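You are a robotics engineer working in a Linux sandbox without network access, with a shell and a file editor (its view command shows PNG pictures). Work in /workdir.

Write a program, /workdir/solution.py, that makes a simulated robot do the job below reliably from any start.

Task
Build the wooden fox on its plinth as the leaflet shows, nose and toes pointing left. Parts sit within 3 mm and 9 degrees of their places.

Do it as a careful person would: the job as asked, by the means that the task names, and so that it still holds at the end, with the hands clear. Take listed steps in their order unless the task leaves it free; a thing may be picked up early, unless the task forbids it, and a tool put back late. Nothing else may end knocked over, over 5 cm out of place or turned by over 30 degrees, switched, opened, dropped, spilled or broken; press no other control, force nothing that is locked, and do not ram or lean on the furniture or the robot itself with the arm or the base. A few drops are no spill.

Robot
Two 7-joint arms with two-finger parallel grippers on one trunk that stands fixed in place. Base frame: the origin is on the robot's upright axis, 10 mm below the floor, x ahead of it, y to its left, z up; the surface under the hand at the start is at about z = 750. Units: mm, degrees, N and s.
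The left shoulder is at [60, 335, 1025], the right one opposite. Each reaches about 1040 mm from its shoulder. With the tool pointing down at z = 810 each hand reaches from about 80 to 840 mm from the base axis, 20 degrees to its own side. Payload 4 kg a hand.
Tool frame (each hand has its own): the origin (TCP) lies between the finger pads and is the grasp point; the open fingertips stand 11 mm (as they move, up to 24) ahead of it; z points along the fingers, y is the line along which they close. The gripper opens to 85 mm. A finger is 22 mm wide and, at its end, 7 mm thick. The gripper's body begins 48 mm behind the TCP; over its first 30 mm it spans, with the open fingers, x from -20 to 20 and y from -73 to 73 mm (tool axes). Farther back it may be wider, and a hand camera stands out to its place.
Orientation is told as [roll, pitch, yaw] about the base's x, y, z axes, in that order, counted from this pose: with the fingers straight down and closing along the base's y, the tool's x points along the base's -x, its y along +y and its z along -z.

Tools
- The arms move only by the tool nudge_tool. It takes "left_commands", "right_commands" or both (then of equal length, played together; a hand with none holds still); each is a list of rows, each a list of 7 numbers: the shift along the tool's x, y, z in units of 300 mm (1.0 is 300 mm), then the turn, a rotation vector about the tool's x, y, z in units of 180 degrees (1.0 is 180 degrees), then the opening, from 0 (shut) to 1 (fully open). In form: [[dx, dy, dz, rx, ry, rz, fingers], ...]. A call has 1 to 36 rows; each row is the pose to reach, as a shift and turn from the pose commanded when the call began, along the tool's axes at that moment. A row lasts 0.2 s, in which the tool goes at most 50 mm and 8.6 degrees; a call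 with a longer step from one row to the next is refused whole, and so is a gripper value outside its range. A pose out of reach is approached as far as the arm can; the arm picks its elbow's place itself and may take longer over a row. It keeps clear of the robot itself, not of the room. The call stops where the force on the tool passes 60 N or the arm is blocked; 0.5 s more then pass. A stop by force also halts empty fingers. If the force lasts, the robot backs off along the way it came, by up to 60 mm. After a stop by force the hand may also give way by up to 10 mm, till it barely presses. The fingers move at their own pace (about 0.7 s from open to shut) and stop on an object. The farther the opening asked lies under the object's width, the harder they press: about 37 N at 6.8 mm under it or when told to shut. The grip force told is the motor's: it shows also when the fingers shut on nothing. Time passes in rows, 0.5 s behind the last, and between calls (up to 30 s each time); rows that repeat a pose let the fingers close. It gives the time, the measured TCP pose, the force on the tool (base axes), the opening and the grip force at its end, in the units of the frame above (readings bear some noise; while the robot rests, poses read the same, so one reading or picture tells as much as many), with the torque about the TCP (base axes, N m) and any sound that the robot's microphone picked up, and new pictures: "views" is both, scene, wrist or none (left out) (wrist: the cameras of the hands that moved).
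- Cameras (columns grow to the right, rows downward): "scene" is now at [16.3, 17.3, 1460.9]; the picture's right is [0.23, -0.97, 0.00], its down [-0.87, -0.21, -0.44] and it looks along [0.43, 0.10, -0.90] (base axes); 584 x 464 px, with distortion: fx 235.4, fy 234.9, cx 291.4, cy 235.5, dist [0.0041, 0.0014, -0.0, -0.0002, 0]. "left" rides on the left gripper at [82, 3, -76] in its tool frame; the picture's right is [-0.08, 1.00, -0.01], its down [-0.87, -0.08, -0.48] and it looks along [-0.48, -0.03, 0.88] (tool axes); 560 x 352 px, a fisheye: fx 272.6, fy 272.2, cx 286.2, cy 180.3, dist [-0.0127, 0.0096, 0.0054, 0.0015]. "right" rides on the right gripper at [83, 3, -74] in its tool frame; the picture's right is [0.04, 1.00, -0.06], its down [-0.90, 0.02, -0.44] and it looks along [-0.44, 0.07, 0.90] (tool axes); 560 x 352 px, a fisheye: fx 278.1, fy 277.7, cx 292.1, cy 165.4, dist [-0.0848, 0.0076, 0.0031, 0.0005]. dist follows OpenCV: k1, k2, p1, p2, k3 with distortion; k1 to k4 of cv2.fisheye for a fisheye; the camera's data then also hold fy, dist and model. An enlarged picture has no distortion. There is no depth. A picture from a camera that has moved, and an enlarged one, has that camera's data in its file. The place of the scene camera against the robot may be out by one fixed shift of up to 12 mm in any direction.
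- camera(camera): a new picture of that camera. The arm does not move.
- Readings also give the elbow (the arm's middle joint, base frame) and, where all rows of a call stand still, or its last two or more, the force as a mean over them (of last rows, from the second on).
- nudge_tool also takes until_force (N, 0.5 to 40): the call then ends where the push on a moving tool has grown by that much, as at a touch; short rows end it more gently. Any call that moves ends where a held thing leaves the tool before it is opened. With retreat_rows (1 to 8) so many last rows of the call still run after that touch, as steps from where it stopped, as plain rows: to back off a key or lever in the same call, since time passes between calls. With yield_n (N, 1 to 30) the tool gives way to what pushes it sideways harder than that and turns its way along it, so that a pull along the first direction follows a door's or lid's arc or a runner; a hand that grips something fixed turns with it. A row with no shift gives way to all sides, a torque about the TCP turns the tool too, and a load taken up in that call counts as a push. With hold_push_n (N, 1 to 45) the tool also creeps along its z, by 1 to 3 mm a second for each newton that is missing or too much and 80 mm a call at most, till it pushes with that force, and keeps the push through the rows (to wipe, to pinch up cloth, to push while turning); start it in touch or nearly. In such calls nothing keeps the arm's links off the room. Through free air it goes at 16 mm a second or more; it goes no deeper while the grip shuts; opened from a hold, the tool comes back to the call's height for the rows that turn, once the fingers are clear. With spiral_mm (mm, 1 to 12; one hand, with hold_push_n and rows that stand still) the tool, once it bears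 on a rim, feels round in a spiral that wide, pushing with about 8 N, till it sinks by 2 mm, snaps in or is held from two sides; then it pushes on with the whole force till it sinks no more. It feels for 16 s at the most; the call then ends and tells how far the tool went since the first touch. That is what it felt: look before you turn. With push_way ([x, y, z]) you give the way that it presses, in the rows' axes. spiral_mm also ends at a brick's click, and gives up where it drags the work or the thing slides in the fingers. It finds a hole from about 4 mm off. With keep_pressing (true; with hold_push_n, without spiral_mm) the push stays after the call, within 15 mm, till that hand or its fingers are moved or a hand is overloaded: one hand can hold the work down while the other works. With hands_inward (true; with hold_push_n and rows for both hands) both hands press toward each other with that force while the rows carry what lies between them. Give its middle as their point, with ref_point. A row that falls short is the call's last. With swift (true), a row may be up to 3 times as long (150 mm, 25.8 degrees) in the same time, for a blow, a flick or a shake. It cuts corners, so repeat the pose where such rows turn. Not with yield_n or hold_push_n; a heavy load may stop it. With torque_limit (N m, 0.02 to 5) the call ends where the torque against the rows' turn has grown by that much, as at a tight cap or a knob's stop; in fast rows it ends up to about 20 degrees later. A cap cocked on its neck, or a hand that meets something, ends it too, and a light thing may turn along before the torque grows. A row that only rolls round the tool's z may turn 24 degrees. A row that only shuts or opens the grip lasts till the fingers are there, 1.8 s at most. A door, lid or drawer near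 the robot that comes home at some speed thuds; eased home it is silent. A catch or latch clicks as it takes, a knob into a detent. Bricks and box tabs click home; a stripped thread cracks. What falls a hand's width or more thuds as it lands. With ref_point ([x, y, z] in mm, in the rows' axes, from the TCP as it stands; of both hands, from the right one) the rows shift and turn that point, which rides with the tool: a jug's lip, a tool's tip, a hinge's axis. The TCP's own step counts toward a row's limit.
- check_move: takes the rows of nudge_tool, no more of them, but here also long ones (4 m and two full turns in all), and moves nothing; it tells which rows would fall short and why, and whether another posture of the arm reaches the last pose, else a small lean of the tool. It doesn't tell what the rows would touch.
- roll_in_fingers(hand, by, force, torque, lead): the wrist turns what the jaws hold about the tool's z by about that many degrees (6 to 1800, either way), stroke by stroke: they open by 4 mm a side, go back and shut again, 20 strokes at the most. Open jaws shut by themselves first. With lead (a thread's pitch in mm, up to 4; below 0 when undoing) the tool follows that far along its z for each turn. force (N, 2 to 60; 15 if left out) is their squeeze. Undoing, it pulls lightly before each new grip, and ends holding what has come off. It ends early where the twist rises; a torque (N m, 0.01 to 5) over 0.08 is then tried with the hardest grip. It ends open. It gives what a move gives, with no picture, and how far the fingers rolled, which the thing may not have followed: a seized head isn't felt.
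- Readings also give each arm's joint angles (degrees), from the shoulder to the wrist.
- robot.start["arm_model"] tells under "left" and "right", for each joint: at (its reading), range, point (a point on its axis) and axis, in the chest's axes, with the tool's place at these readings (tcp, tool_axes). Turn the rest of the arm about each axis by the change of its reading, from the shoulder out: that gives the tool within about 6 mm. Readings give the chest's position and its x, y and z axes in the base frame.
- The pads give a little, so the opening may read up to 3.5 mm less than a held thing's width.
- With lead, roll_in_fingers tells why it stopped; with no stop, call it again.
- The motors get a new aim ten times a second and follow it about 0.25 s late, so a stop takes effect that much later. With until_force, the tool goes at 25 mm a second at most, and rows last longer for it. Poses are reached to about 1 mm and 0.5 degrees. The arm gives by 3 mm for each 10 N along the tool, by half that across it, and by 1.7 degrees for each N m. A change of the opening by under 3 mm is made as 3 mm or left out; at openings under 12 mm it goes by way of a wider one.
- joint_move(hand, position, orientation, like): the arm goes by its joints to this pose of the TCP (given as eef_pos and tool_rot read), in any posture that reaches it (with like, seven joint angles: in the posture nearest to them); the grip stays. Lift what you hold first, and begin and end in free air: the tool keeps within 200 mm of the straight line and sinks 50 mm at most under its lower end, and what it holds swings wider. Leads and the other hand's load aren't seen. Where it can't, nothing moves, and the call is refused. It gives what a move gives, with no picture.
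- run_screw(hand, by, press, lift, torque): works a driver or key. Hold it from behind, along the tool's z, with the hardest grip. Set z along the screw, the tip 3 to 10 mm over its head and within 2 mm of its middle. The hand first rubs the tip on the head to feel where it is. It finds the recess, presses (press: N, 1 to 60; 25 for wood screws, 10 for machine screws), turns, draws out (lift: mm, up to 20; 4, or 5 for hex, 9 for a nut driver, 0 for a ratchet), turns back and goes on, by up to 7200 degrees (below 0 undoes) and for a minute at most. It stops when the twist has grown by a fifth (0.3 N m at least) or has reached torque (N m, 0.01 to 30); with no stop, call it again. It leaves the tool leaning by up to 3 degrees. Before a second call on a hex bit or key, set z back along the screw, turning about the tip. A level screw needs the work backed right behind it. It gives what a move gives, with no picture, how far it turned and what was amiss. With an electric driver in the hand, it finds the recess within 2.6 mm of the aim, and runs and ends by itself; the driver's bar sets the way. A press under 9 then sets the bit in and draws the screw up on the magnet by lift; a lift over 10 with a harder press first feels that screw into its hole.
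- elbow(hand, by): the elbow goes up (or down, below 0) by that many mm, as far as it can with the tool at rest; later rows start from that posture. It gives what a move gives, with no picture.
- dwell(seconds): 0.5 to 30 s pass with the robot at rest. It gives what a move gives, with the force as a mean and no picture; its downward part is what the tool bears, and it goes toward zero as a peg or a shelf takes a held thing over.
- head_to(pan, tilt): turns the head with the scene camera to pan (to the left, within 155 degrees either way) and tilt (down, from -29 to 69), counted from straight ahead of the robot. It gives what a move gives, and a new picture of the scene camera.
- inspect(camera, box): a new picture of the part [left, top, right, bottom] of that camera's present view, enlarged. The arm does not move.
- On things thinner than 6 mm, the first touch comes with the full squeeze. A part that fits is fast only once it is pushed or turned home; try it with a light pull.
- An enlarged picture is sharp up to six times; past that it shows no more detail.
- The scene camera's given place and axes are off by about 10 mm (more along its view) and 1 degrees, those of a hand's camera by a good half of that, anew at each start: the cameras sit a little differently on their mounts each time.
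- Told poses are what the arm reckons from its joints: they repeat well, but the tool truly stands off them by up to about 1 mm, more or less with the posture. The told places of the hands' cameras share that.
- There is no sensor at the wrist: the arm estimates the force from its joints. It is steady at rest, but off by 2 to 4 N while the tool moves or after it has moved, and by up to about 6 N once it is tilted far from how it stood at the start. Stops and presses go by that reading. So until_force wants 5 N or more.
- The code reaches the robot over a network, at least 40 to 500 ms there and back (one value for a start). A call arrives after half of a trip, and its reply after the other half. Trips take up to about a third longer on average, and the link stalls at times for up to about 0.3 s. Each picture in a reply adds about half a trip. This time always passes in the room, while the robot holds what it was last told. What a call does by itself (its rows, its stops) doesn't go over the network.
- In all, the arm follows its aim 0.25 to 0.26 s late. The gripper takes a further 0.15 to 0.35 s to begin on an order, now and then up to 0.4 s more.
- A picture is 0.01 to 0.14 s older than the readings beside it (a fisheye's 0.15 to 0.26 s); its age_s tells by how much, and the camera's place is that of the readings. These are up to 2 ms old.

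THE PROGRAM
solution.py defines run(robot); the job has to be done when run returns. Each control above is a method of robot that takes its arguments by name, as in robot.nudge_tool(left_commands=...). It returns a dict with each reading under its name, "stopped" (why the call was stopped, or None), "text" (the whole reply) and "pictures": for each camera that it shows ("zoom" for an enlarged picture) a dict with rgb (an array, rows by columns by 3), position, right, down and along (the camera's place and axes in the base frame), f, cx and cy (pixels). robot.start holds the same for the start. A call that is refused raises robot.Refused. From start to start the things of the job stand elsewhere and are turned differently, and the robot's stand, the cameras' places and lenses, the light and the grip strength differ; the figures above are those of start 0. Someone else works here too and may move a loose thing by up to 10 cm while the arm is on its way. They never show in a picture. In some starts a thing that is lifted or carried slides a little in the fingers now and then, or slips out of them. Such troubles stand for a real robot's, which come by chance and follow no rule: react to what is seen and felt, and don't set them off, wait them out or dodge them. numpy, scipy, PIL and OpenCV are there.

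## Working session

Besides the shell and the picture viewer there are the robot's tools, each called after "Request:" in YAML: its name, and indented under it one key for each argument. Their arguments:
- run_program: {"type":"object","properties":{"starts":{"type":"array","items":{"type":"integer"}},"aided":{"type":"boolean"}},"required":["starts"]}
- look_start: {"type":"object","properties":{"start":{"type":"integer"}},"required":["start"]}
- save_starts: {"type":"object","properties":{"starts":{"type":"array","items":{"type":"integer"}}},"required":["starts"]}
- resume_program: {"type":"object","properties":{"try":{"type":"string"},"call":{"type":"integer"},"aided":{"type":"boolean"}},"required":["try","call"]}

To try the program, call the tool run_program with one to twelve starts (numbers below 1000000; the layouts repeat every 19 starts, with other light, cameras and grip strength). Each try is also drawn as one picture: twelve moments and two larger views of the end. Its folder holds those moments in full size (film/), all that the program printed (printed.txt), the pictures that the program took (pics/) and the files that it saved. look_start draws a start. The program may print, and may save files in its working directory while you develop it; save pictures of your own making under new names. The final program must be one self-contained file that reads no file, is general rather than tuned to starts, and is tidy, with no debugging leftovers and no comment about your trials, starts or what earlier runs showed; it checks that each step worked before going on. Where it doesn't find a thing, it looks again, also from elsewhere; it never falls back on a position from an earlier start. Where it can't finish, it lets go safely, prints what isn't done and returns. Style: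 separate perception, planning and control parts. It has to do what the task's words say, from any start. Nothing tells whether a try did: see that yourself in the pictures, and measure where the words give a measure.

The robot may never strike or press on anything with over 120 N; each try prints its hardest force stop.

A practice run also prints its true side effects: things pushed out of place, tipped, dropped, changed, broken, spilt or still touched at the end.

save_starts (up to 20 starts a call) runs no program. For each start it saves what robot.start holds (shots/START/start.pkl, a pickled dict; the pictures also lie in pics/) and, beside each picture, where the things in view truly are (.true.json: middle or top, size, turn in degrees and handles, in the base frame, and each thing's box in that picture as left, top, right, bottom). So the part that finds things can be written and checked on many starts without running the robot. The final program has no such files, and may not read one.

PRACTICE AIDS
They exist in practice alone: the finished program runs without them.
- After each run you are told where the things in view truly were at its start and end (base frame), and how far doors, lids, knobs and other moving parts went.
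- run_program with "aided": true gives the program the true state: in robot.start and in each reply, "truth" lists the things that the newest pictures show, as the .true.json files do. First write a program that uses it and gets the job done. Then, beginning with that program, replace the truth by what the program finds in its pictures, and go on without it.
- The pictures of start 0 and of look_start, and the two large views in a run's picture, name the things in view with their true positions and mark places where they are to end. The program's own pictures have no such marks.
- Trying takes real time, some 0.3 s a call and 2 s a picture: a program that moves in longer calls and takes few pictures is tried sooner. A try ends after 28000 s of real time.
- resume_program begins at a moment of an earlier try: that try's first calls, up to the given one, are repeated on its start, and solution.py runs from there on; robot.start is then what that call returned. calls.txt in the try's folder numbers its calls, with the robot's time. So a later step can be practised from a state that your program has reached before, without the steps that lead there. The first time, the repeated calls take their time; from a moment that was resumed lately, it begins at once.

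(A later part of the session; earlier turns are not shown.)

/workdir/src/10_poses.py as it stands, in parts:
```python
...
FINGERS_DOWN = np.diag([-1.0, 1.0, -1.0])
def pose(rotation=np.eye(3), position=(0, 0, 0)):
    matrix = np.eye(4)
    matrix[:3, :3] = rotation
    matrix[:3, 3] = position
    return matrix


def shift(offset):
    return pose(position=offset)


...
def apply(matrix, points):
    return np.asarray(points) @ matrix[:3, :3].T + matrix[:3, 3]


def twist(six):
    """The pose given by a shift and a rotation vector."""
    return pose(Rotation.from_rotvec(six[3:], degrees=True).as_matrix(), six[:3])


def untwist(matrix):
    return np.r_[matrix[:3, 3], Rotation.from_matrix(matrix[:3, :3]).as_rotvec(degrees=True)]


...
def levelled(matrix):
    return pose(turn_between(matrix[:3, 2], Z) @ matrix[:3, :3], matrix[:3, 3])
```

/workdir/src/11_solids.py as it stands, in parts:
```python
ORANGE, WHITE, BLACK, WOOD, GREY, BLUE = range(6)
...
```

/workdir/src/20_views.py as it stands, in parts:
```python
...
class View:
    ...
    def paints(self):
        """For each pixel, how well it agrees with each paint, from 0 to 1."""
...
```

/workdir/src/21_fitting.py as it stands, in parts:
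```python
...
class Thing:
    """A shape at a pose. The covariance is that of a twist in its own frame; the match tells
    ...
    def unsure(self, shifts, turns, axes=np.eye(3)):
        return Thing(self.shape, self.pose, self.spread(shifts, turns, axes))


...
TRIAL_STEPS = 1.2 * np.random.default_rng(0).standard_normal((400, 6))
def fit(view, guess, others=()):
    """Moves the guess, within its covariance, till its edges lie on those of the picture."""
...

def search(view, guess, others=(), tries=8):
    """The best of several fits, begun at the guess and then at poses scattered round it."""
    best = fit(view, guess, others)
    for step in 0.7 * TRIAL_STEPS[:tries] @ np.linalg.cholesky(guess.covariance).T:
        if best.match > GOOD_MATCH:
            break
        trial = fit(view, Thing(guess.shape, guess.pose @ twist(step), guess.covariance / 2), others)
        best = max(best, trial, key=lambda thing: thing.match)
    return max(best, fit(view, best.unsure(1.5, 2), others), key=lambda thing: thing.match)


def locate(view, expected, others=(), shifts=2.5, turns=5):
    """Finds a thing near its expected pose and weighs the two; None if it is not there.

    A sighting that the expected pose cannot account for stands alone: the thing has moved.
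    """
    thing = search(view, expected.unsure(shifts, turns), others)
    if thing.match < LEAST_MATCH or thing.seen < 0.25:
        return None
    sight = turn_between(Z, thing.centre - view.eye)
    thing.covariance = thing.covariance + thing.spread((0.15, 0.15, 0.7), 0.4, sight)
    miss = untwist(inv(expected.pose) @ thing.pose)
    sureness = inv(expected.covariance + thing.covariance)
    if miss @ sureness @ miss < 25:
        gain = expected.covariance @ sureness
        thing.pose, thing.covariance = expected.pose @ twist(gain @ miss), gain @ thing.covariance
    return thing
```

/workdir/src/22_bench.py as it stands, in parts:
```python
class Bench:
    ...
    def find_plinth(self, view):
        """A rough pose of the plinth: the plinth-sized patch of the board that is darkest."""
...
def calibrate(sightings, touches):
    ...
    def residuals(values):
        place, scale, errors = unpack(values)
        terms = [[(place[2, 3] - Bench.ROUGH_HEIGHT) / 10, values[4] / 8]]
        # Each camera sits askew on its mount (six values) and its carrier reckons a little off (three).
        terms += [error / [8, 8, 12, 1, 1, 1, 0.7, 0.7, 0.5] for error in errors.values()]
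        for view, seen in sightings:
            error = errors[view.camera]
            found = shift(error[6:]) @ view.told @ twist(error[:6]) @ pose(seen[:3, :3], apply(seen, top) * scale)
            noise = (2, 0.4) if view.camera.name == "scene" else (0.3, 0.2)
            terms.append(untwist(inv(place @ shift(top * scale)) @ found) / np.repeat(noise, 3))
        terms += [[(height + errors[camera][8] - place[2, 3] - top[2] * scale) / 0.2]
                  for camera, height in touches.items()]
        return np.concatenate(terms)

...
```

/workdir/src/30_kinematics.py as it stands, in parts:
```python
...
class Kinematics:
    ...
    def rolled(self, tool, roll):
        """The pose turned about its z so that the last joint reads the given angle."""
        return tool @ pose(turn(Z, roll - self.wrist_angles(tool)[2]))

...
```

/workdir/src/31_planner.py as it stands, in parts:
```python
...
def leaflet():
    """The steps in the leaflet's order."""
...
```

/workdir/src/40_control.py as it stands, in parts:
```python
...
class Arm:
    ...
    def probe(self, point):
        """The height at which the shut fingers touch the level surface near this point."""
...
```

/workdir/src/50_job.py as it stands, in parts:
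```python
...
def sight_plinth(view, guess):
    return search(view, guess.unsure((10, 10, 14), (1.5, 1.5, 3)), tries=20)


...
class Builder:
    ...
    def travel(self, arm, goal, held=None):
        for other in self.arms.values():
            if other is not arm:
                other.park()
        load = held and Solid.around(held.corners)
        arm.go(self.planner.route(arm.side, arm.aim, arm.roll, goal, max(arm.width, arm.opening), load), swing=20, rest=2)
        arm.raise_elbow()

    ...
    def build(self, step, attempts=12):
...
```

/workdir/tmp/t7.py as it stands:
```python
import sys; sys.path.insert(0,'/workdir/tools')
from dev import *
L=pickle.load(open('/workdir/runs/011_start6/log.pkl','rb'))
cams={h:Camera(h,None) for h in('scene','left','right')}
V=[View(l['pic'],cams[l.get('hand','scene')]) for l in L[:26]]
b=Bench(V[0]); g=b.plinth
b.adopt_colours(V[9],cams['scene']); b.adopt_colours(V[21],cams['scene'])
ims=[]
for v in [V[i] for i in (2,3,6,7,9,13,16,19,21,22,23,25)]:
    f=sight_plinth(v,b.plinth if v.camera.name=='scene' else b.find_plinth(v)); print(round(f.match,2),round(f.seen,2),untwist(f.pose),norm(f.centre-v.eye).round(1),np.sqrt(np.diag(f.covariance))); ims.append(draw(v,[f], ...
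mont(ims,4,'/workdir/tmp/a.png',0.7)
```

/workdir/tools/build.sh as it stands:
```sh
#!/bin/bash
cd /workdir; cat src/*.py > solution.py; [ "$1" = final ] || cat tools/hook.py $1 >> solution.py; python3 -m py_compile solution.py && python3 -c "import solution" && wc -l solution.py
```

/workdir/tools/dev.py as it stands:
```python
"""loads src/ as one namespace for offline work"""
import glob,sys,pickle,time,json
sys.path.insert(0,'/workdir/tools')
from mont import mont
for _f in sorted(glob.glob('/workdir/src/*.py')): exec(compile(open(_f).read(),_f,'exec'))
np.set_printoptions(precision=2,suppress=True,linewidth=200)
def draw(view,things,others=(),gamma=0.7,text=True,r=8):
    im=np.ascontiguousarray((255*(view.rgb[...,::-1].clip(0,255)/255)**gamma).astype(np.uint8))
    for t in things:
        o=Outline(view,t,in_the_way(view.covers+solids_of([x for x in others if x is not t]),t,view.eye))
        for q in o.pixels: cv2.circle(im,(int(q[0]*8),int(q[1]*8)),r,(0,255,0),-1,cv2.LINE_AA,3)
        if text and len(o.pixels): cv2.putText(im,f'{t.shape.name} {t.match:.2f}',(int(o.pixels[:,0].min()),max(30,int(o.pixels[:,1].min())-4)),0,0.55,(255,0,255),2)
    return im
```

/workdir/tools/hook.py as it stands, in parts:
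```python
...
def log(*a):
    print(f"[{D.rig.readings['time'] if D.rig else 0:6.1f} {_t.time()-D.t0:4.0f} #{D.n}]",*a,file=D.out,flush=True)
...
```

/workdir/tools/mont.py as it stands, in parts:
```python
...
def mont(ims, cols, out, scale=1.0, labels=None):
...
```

View /workdir/tmp/a.png

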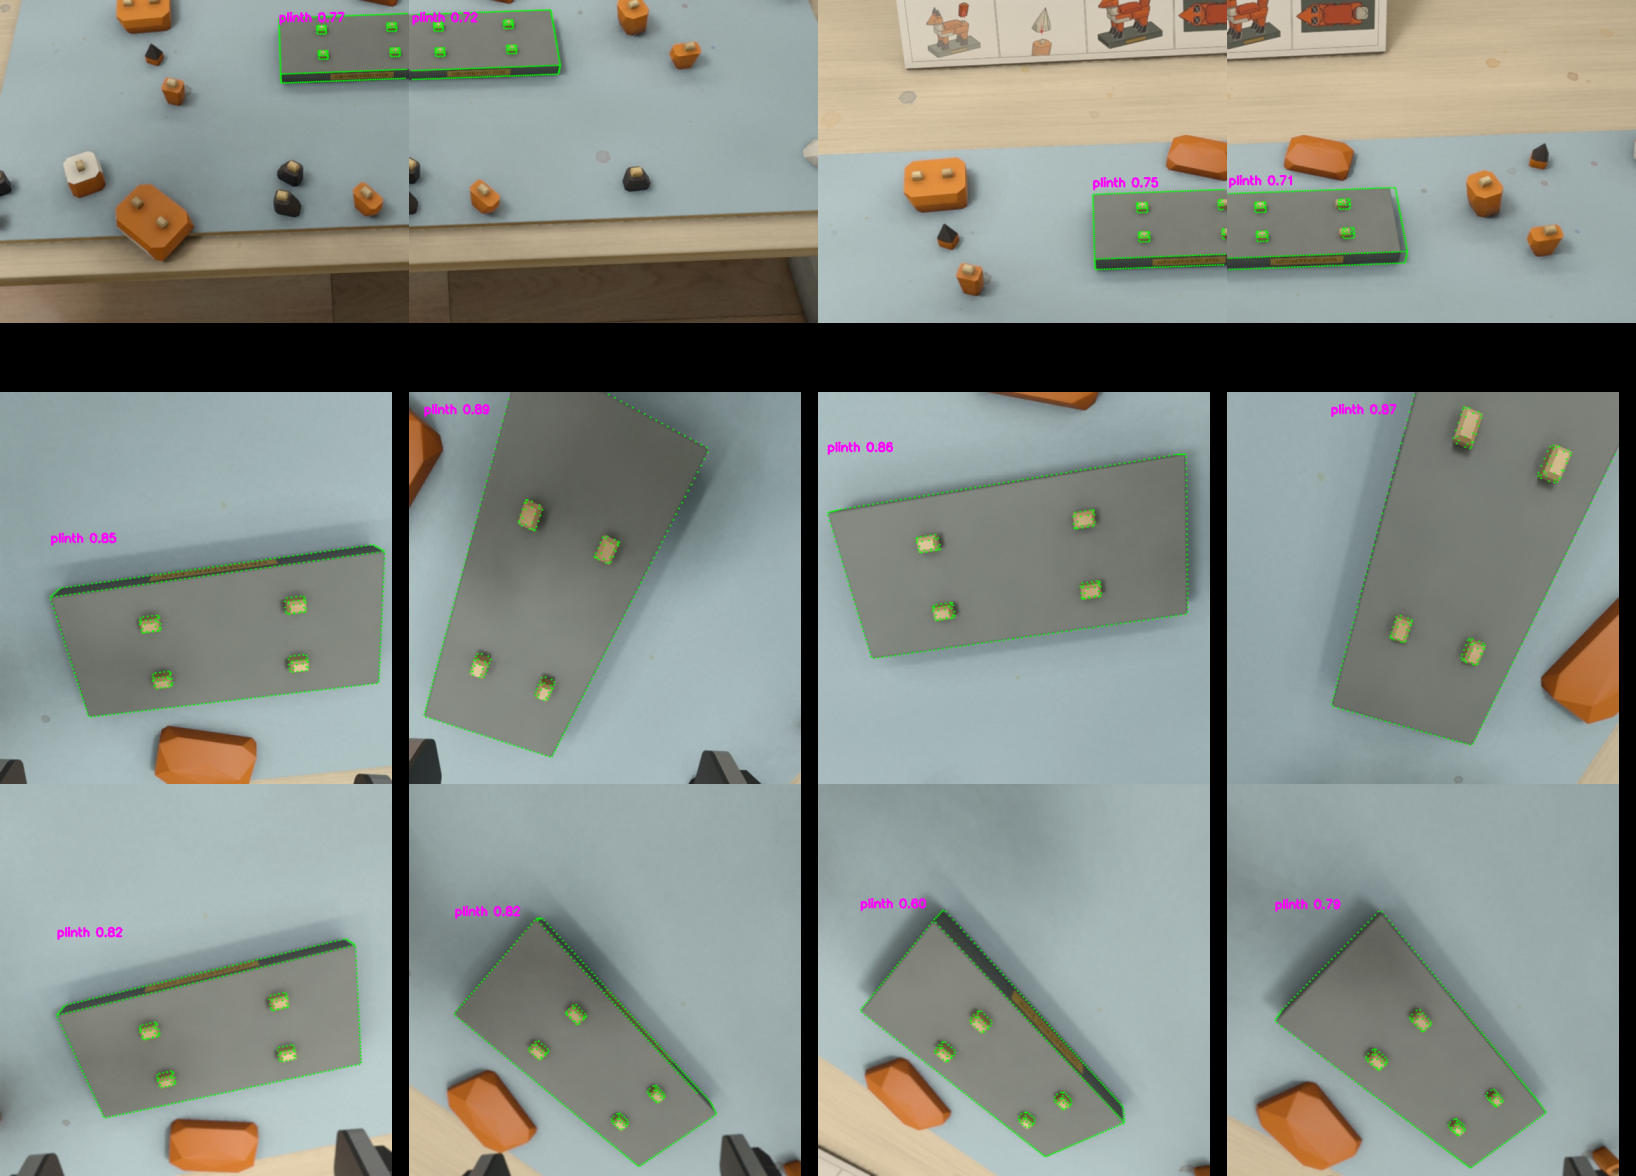

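```bash
cd /workdir && python3 - <<'E'
p='src/21_fitting.py'; s=open(p).read()
a=s.index('def search('); b=s.index('def locate(')
s=s[:a]+'''def search(view, guess, others=(), tries=8, enough=0.8):
    """The best of several fits, begun at poses scattered round the guess and round the best so far."""
    def refit(place, covariance):
        rough = fit(view, Thing(guess.shape, place, covariance), others)
        return max(rough, fit(view, Thing(guess.shape, rough.pose, covariance / 9), others), key=lambda thing: thing.match)

    best = refit(guess.pose, guess.covariance)
    for count, step in enumerate(TRIAL_STEPS[:tries] @ np.linalg.cholesky(guess.covariance).T):
        if best.match > enough:
            break
        start, share = (guess, 0.7) if count % 2 else (best, 0.3)
        trial = refit(start.pose @ twist(share * step), share ** 2 * guess.covariance)
        best = max(best, trial, key=lambda thing: thing.match)
    return best


'''+s[b:]
open(p,'w').write(s)
p='src/22_bench.py'; s=open(p).read()
a=s.index('            found = shift(error[6:])'); b=s.index('        terms += [[(height')
s=s[:a]+'''            expected = inv(shift(error[6:]) @ view.told @ twist(error[:6])) @ place
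            far = norm(seen[:3, 3]) / 1000
            terms += [(apply(seen, top) * scale - apply(expected, top * scale)) / (0.3 + np.array([1, 1, 6]) * far ** 2),
                      untwist(inv(expected) @ seen)[3:] / [far, far, 0.2]]
'''+s[b:]
open(p,'w').write(s)
p='src/50_job.py'; s=open(p).read()
s=s.replace("tries=20)","tries=12, enough=1)")
open(p,'w').write(s)
E
time python3 tmp/t7.py; python3 tmp/t6.py | cut -c1-220
```

```text
0.77 0.78 [568.35 -21.29 732.05  -1.82   0.89 -87.68] 911.3 [0.07 0.5  0.62 0.1  0.16 0.11]
0.72 0.85 [572.35 -21.5  726.94  -1.58   0.31 -87.93] 917.5 [0.1  0.42 0.53 0.08 0.11 0.08]
0.75 0.66 [568.01 -21.28 732.53  -1.91   0.9  -87.69] 910.7 [0.06 0.43 0.53 0.08 0.11 0.08]
0.71 0.85 [549.18 -20.87 756.98  -4.09   2.39 -87.98] 879.7 [0.09 0.39 0.45 0.07 0.11 0.09]
0.85 1.0 [585.87 -11.38 750.29   0.23  -0.58 -87.28] 239.7 [0.03 0.04 0.07 0.06 0.06 0.03]
0.89 0.94 [582.39 -16.52 750.58   0.3    0.77 -87.26] 171.0 [0.03 0.03 0.05 0.1  0.05 0.02]
0.86 1.0 [583.67 -17.54 750.24  -0.03   0.22 -87.26] 277.9 [0.03 0.03 0.08 0.09 0.07 0.02]
0.87 0.8 [587.83 -13.44 749.37  -0.69  -0.14 -87.26] 173.8 [0.03 0.04 0.11 0.1  0.07 0.02]
0.82 1.0 [593.7  -22.18 739.07  -0.19  -0.01 -87.16] 254.7 [0.03 0.05 0.09 0.07 0.07 0.03]
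0.82 1.0 [595.97 -10.33 739.37   0.15   0.24 -87.13] 222.8 [0.04 0.04 0.07 0.09 0.06 0.03]
0.6 1.0 [596.41 -10.12 744.25  -0.43   0.05 -87.39] 245.3 [0.04 0.06 0.07 0.06 0.05 0.04]
0.8 1.0 [594.78  -9.39 739.97  -0.31   0.4  -87.13] 222.6 [0.04 0.03 0.07 0.1  0.05 0.02]
[510.63 -66.54 750.     0.     0.     2.49] [161.33 391.46] [ -32. -243.] [142. 234.] [548.38 -21.29 749.5    0.     0.   -87.51]
0.72 0.85 0.89 0.86 0.87 0.82 0.82 0.6 0.8 0.24989819526672363 [585.19 -14.58 742.01   0.    -0.   -87.53] 1.0016742681578497 [array([ 1.1 , -2.66, -5.01,  1.  , -0.49, -0.12]), array([-3.58, -1.65,  7.33,  0.55,  0.06, 
0.8 2.3 0.7 0.4 1.1 1.2 0.6 1.7 17
paw 0.09 ('left', 'paw', array([411.13, 319.46, 746.53]), array([ 7.,  0., 36.,  0., 20.,  0.]), np.float64(25.026788290525595), True)
paw 0.71 ('left', 'paw', array([423.47,  18.48, 752.76]), array([-6.,  0., 35.,  0.,  0.,  0.]), np.float64(21.026788290525595), True)
paw 0.22 ('right', 'paw', array([388.71,  22.73, 752.76]), array([ -1.,   0.,  35.,   0.,   0., 180.]), np.float64(30.026788290525595), True)
paw 0.38 ('right', 'paw', array([ 414.15, -212.89,  752.79]), array([ -5.,  -6.,  27.,  12., -12.,  89.]), np.float64(39.96005467690144), array([457.55,  13.18, 742.01,   0.  ,   0.  , 120.  ]))
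paw 0.32 ('right', 'paw', array([459.28,  10.18, 752.94]), array([-1.,  0., 35.,  0.,  0.,  0.]), np.float64(30.026788290525595), True)
foreleg 0.39 ('left', 'foreleg', array([520.01, 147.4 , 756.58]), array([ 0.,  0., 39.,  0.,  0.,  0.]), np.float64(31.028462558683444), True)
foreleg 0.49 ('left', 'foreleg', array([369.3 , 317.65, 756.55]), array([  0.,   6.,  27., -12., -12., -89.]), np.float64(36.04270510098708), array([ 459.28,   10.18,  742.01,   -0.  ,   -0.  , -120.  ]))
foreleg 0.4 ('left', 'foreleg', array([459.28,  10.18, 756.73]), array([ 0.,  0., 39.,  0.,  0.,  0.]), np.float64(31.028462558683444), True)
thigh 0.29 ('right', 'thigh', array([ 566.61, -287.89,  757.08]), array([-1.,  0., 39.,  0.,  0.,  0.]), np.float64(31.028462558683444), True)
thigh 0.24 ('right', 'thigh', array([389.54, -57.74, 756.93]), array([ -1.,   0.,  39.,   0.,   0., 180.]), np.float64(31.028462558683444), True)
chest 0.25 ('right', 'chest', array([369.61, 152.77, 752.78]), array([-8.,  0., 23.,  0.,  0.,  0.]), np.float64(68.09041048052387), True)
haunch 0.32 ('left', 'haunch', array([639.75, 194.61, 752.88]), array([-4.,  0., 23.,  0.,  0.,  0.]), np.float64(68.09041048052387), True)
back 0.74 ('left', 'back', array([684.2 , -76.48, 748.74]), array([-14.,   0.,  22.,   0., -10.,   0.]), np.float64(59.87668148162951), True)
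neck 0.34 ('left', 'neck', array([423.09, 231.15, 747.97]), array([ -7.,   0.,  26.,   0., -10.,   0.]), np.float64(50.060273653682586), True)
head 0.38 ('right', 'head', array([ 690.64, -431.94,  755.49]), array([ 0.,  0., 25.,  0.,  0.,  0.]), np.float64(66.08706194420819), True)
ear 0.16 ('left', 'ear', array([574.43, 176.76, 751.4 ]), array([ 0.,  0., 25.,  0.,  0., 90.]), np.float64(30.026788290525595), True)
ear 0.14 ('right', 'ear', array([ 679.73, -306.4 ,  751.43]), array([ 0.,  0., 25.,  0.,  0., 90.]), np.float64(30.026788290525595), True)
tail 0.57 ('right', 'tail', array([ 619.04, -237.28,  762.73]), array([ 6.,  0., 35.,  0.,  0.,  0.]), np.float64(48.05692511736689), True)
tip 0.35 ('right', 'tip', array([ 447.83, -414.39,  752.69]), array([ -3.,   0.,  24.,   0., -10.,   0.]), np.float64(45.853241727419615), True)
real	0m6.852s
user	0m6.722s
sys	0m0.190s
```

```bash
cd /workdir && cat > tmp/t8.py <<'E'
exec(open('/workdir/tmp/t7.py').read().split('ims=[]')[0])
v=V[23]; f=sight_plinth(v,b.find_plinth(v))
g=fit(v,Thing(f.shape,levelled(shift([0,0,-5])@f.pose)).unsure(1,0.5)); print(g.match,untwist(g.pose))
for s in (1,2,3,5,10):
    h=fit(v,g.unsure(s,s/4)); print(s,h.match,untwist(h.pose))
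mont([draw(v,[g],r=5),cv2.cvtColor((v.paints[...,GREY]*255).astype(np.uint8),8),cv2.cvtColor((V[7].paints[...,GREY]*255).astype(np.uint8),8)],3,'/workdir/tmp/a.png',0.8)
E
python3 tmp/t8.py
```

```text
0.6048044345347124 [596.51 -10.05 744.15  -0.34   0.05 -87.35]
1 0.6021017595704299 [596.43 -10.11 744.24  -0.41   0.05 -87.38]
2 0.6017441137753462 [596.45 -10.09 744.23  -0.42   0.05 -87.39]
3 0.5954210206138406 [596.41 -10.11 744.26  -0.45   0.05 -87.4 ]
5 0.5968900642500786 [596.42 -10.1  744.25  -0.45   0.04 -87.41]
10 0.5954205956590967 [596.38 -10.12 744.28  -0.47   0.04 -87.41]
```

View /workdir/tmp/a.png

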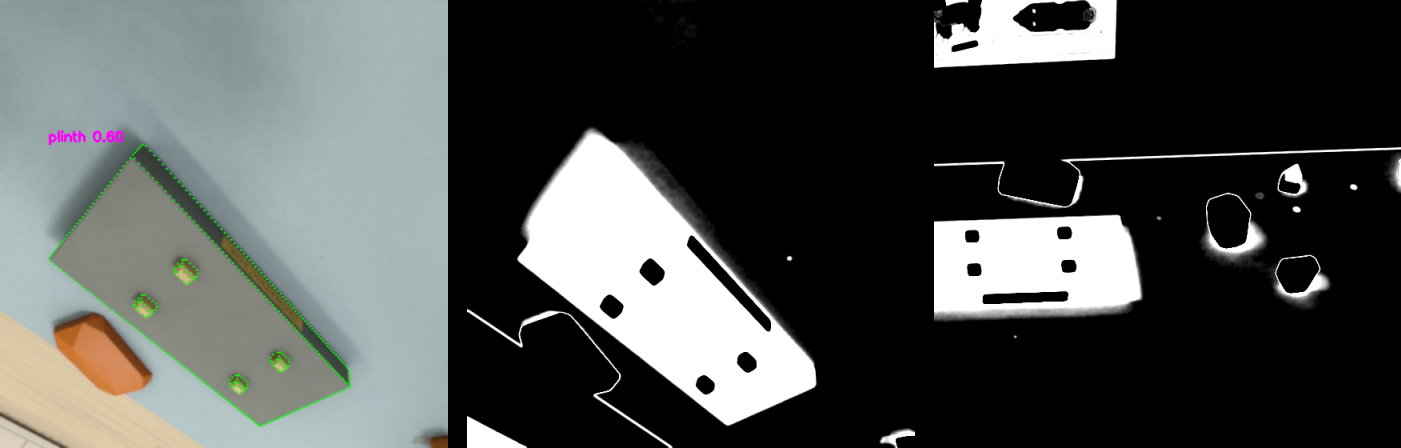

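```bash
cd /workdir && cat > tmp/x1.py <<'E'
def _run(robot):
    b=Builder(robot)
    for arm in b.arms.values():
        p=apply(b.bench.plinth.pose,[40,-75,0]); b.travel(arm,arm.kinematics.rolled(pose(FINGERS_DOWN,p+120*Z),0))
        log('BOARD',arm.side,arm.probe(p))
    for step in leaflet()[:5]: b.build(step,3)
E
tools/build.sh tmp/x1.py
```

```text
1722 solution.py
```

Request:
run_program:
  starts: [6]
  aided: true

```text
start 6: the program ran to its end; ended at 510 s after 285 calls; force stops 0; side effects: none; picture: runs/012_start6/film.png
truly, at the start (base frame, mm): black paw middle [409.0, 319.0, 758.0], turned -69.0 degrees; black paw middle [426.0, 19.0, 758.0], turned -121.0 degrees; black paw middle [390.0, 21.0, 758.0], turned 78.0 degrees; black paw middle [416.0, -215.0, 758.0], turned 98.0 degrees; foreleg block middle [522.0, 147.0, 760.0], turned 75.0 degrees; foreleg block middle [371.0, 318.0, 760.0], turned -75.0 degrees; thigh block middle [568.0, -287.0, 760.0], turned -80.0 degrees; thigh block middle [391.0, -59.0, 760.0], turned 45.0 degrees; chest block middle [373.0, 154.0, 758.0], turned -128.0 degrees; haunch block middle [641.0, 196.0, 758.0], turned 97.0 degrees; back block middle [685.0, -76.0, 751.0], turned -105.0 degrees; neck block middle [422.0, 229.0, 758.0], turned -157.0 degrees; fox head middle [689.0, -438.0, 760.0], turned 71.0 degrees; fox ear middle [577.0, 177.0, 758.0], turned -22.0 degrees; fox ear middle [680.0, -305.0, 758.0], turned 163.0 degrees; tail block middle [620.0, -237.0, 766.0], turned 113.0 degrees
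truly, at the end (base frame, mm): black paw middle [606.0, -88.0, 778.0], turned -87.0 degrees; black paw middle [602.0, -9.0, 778.0], turned -87.0 degrees; black paw middle [566.0, -11.0, 778.0], turned -87.0 degrees; black paw middle [639.0, -574.0, 749.0], turned -148.0 degrees; foreleg block middle [522.0, 147.0, 760.0], turned 75.0 degrees; foreleg block middle [371.0, 318.0, 760.0], turned -75.0 degrees; thigh block middle [568.0, -287.0, 760.0], turned -80.0 degrees; thigh block middle [119.0, -124.0, 54.0], turned 164.0 degrees; chest block middle [373.0, 154.0, 758.0], turned -128.0 degrees; haunch block middle [641.0, 196.0, 758.0], turned 97.0 degrees; back block middle [685.0, -76.0, 751.0], turned -105.0 degrees; neck block middle [423.0, 229.0, 758.0], turned -160.0 degrees; fox head middle [689.0, -438.0, 760.0], turned 71.0 degrees; fox ear middle [577.0, 177.0, 758.0], turned -22.0 degrees; fox ear middle [680.0, -305.0, 758.0], turned 163.0 degrees; tail block middle [620.0, -237.0, 766.0], turned 113.0 degrees
paw: the left arm did not get through: stopped in row 7 (left hand): the held thing left the tool; the commanded pose is now the measured one
paw: the left arm did not get through: stopped in row 1 (left hand): the held thing left the tool; the commanded pose is now the measured one
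paw: the right arm did not get through: the arm fell short
paw: the paw does not go home
paw: the paw does not go home
paw: the paw does not go home
Traceback (most recent call last):
  File "solution.py", line 1714, in run
    try: _run(robot)
         ~~~~^^^^^^^
  File "solution.py", line 1722, in _run
    for step in leaflet()[:5]: b.build(step,3)
                               ~~~~~~~^^^^^^^^
  File "solution.py", line 1659, in g
    r=f(*a,**k)
  File "solution.py", line 1639, in build
    raise Trouble(f"the {step.name} could not be built in")
<run_path>.Trouble: the paw could not be built in

built 3 t 509.4 wall 434
```

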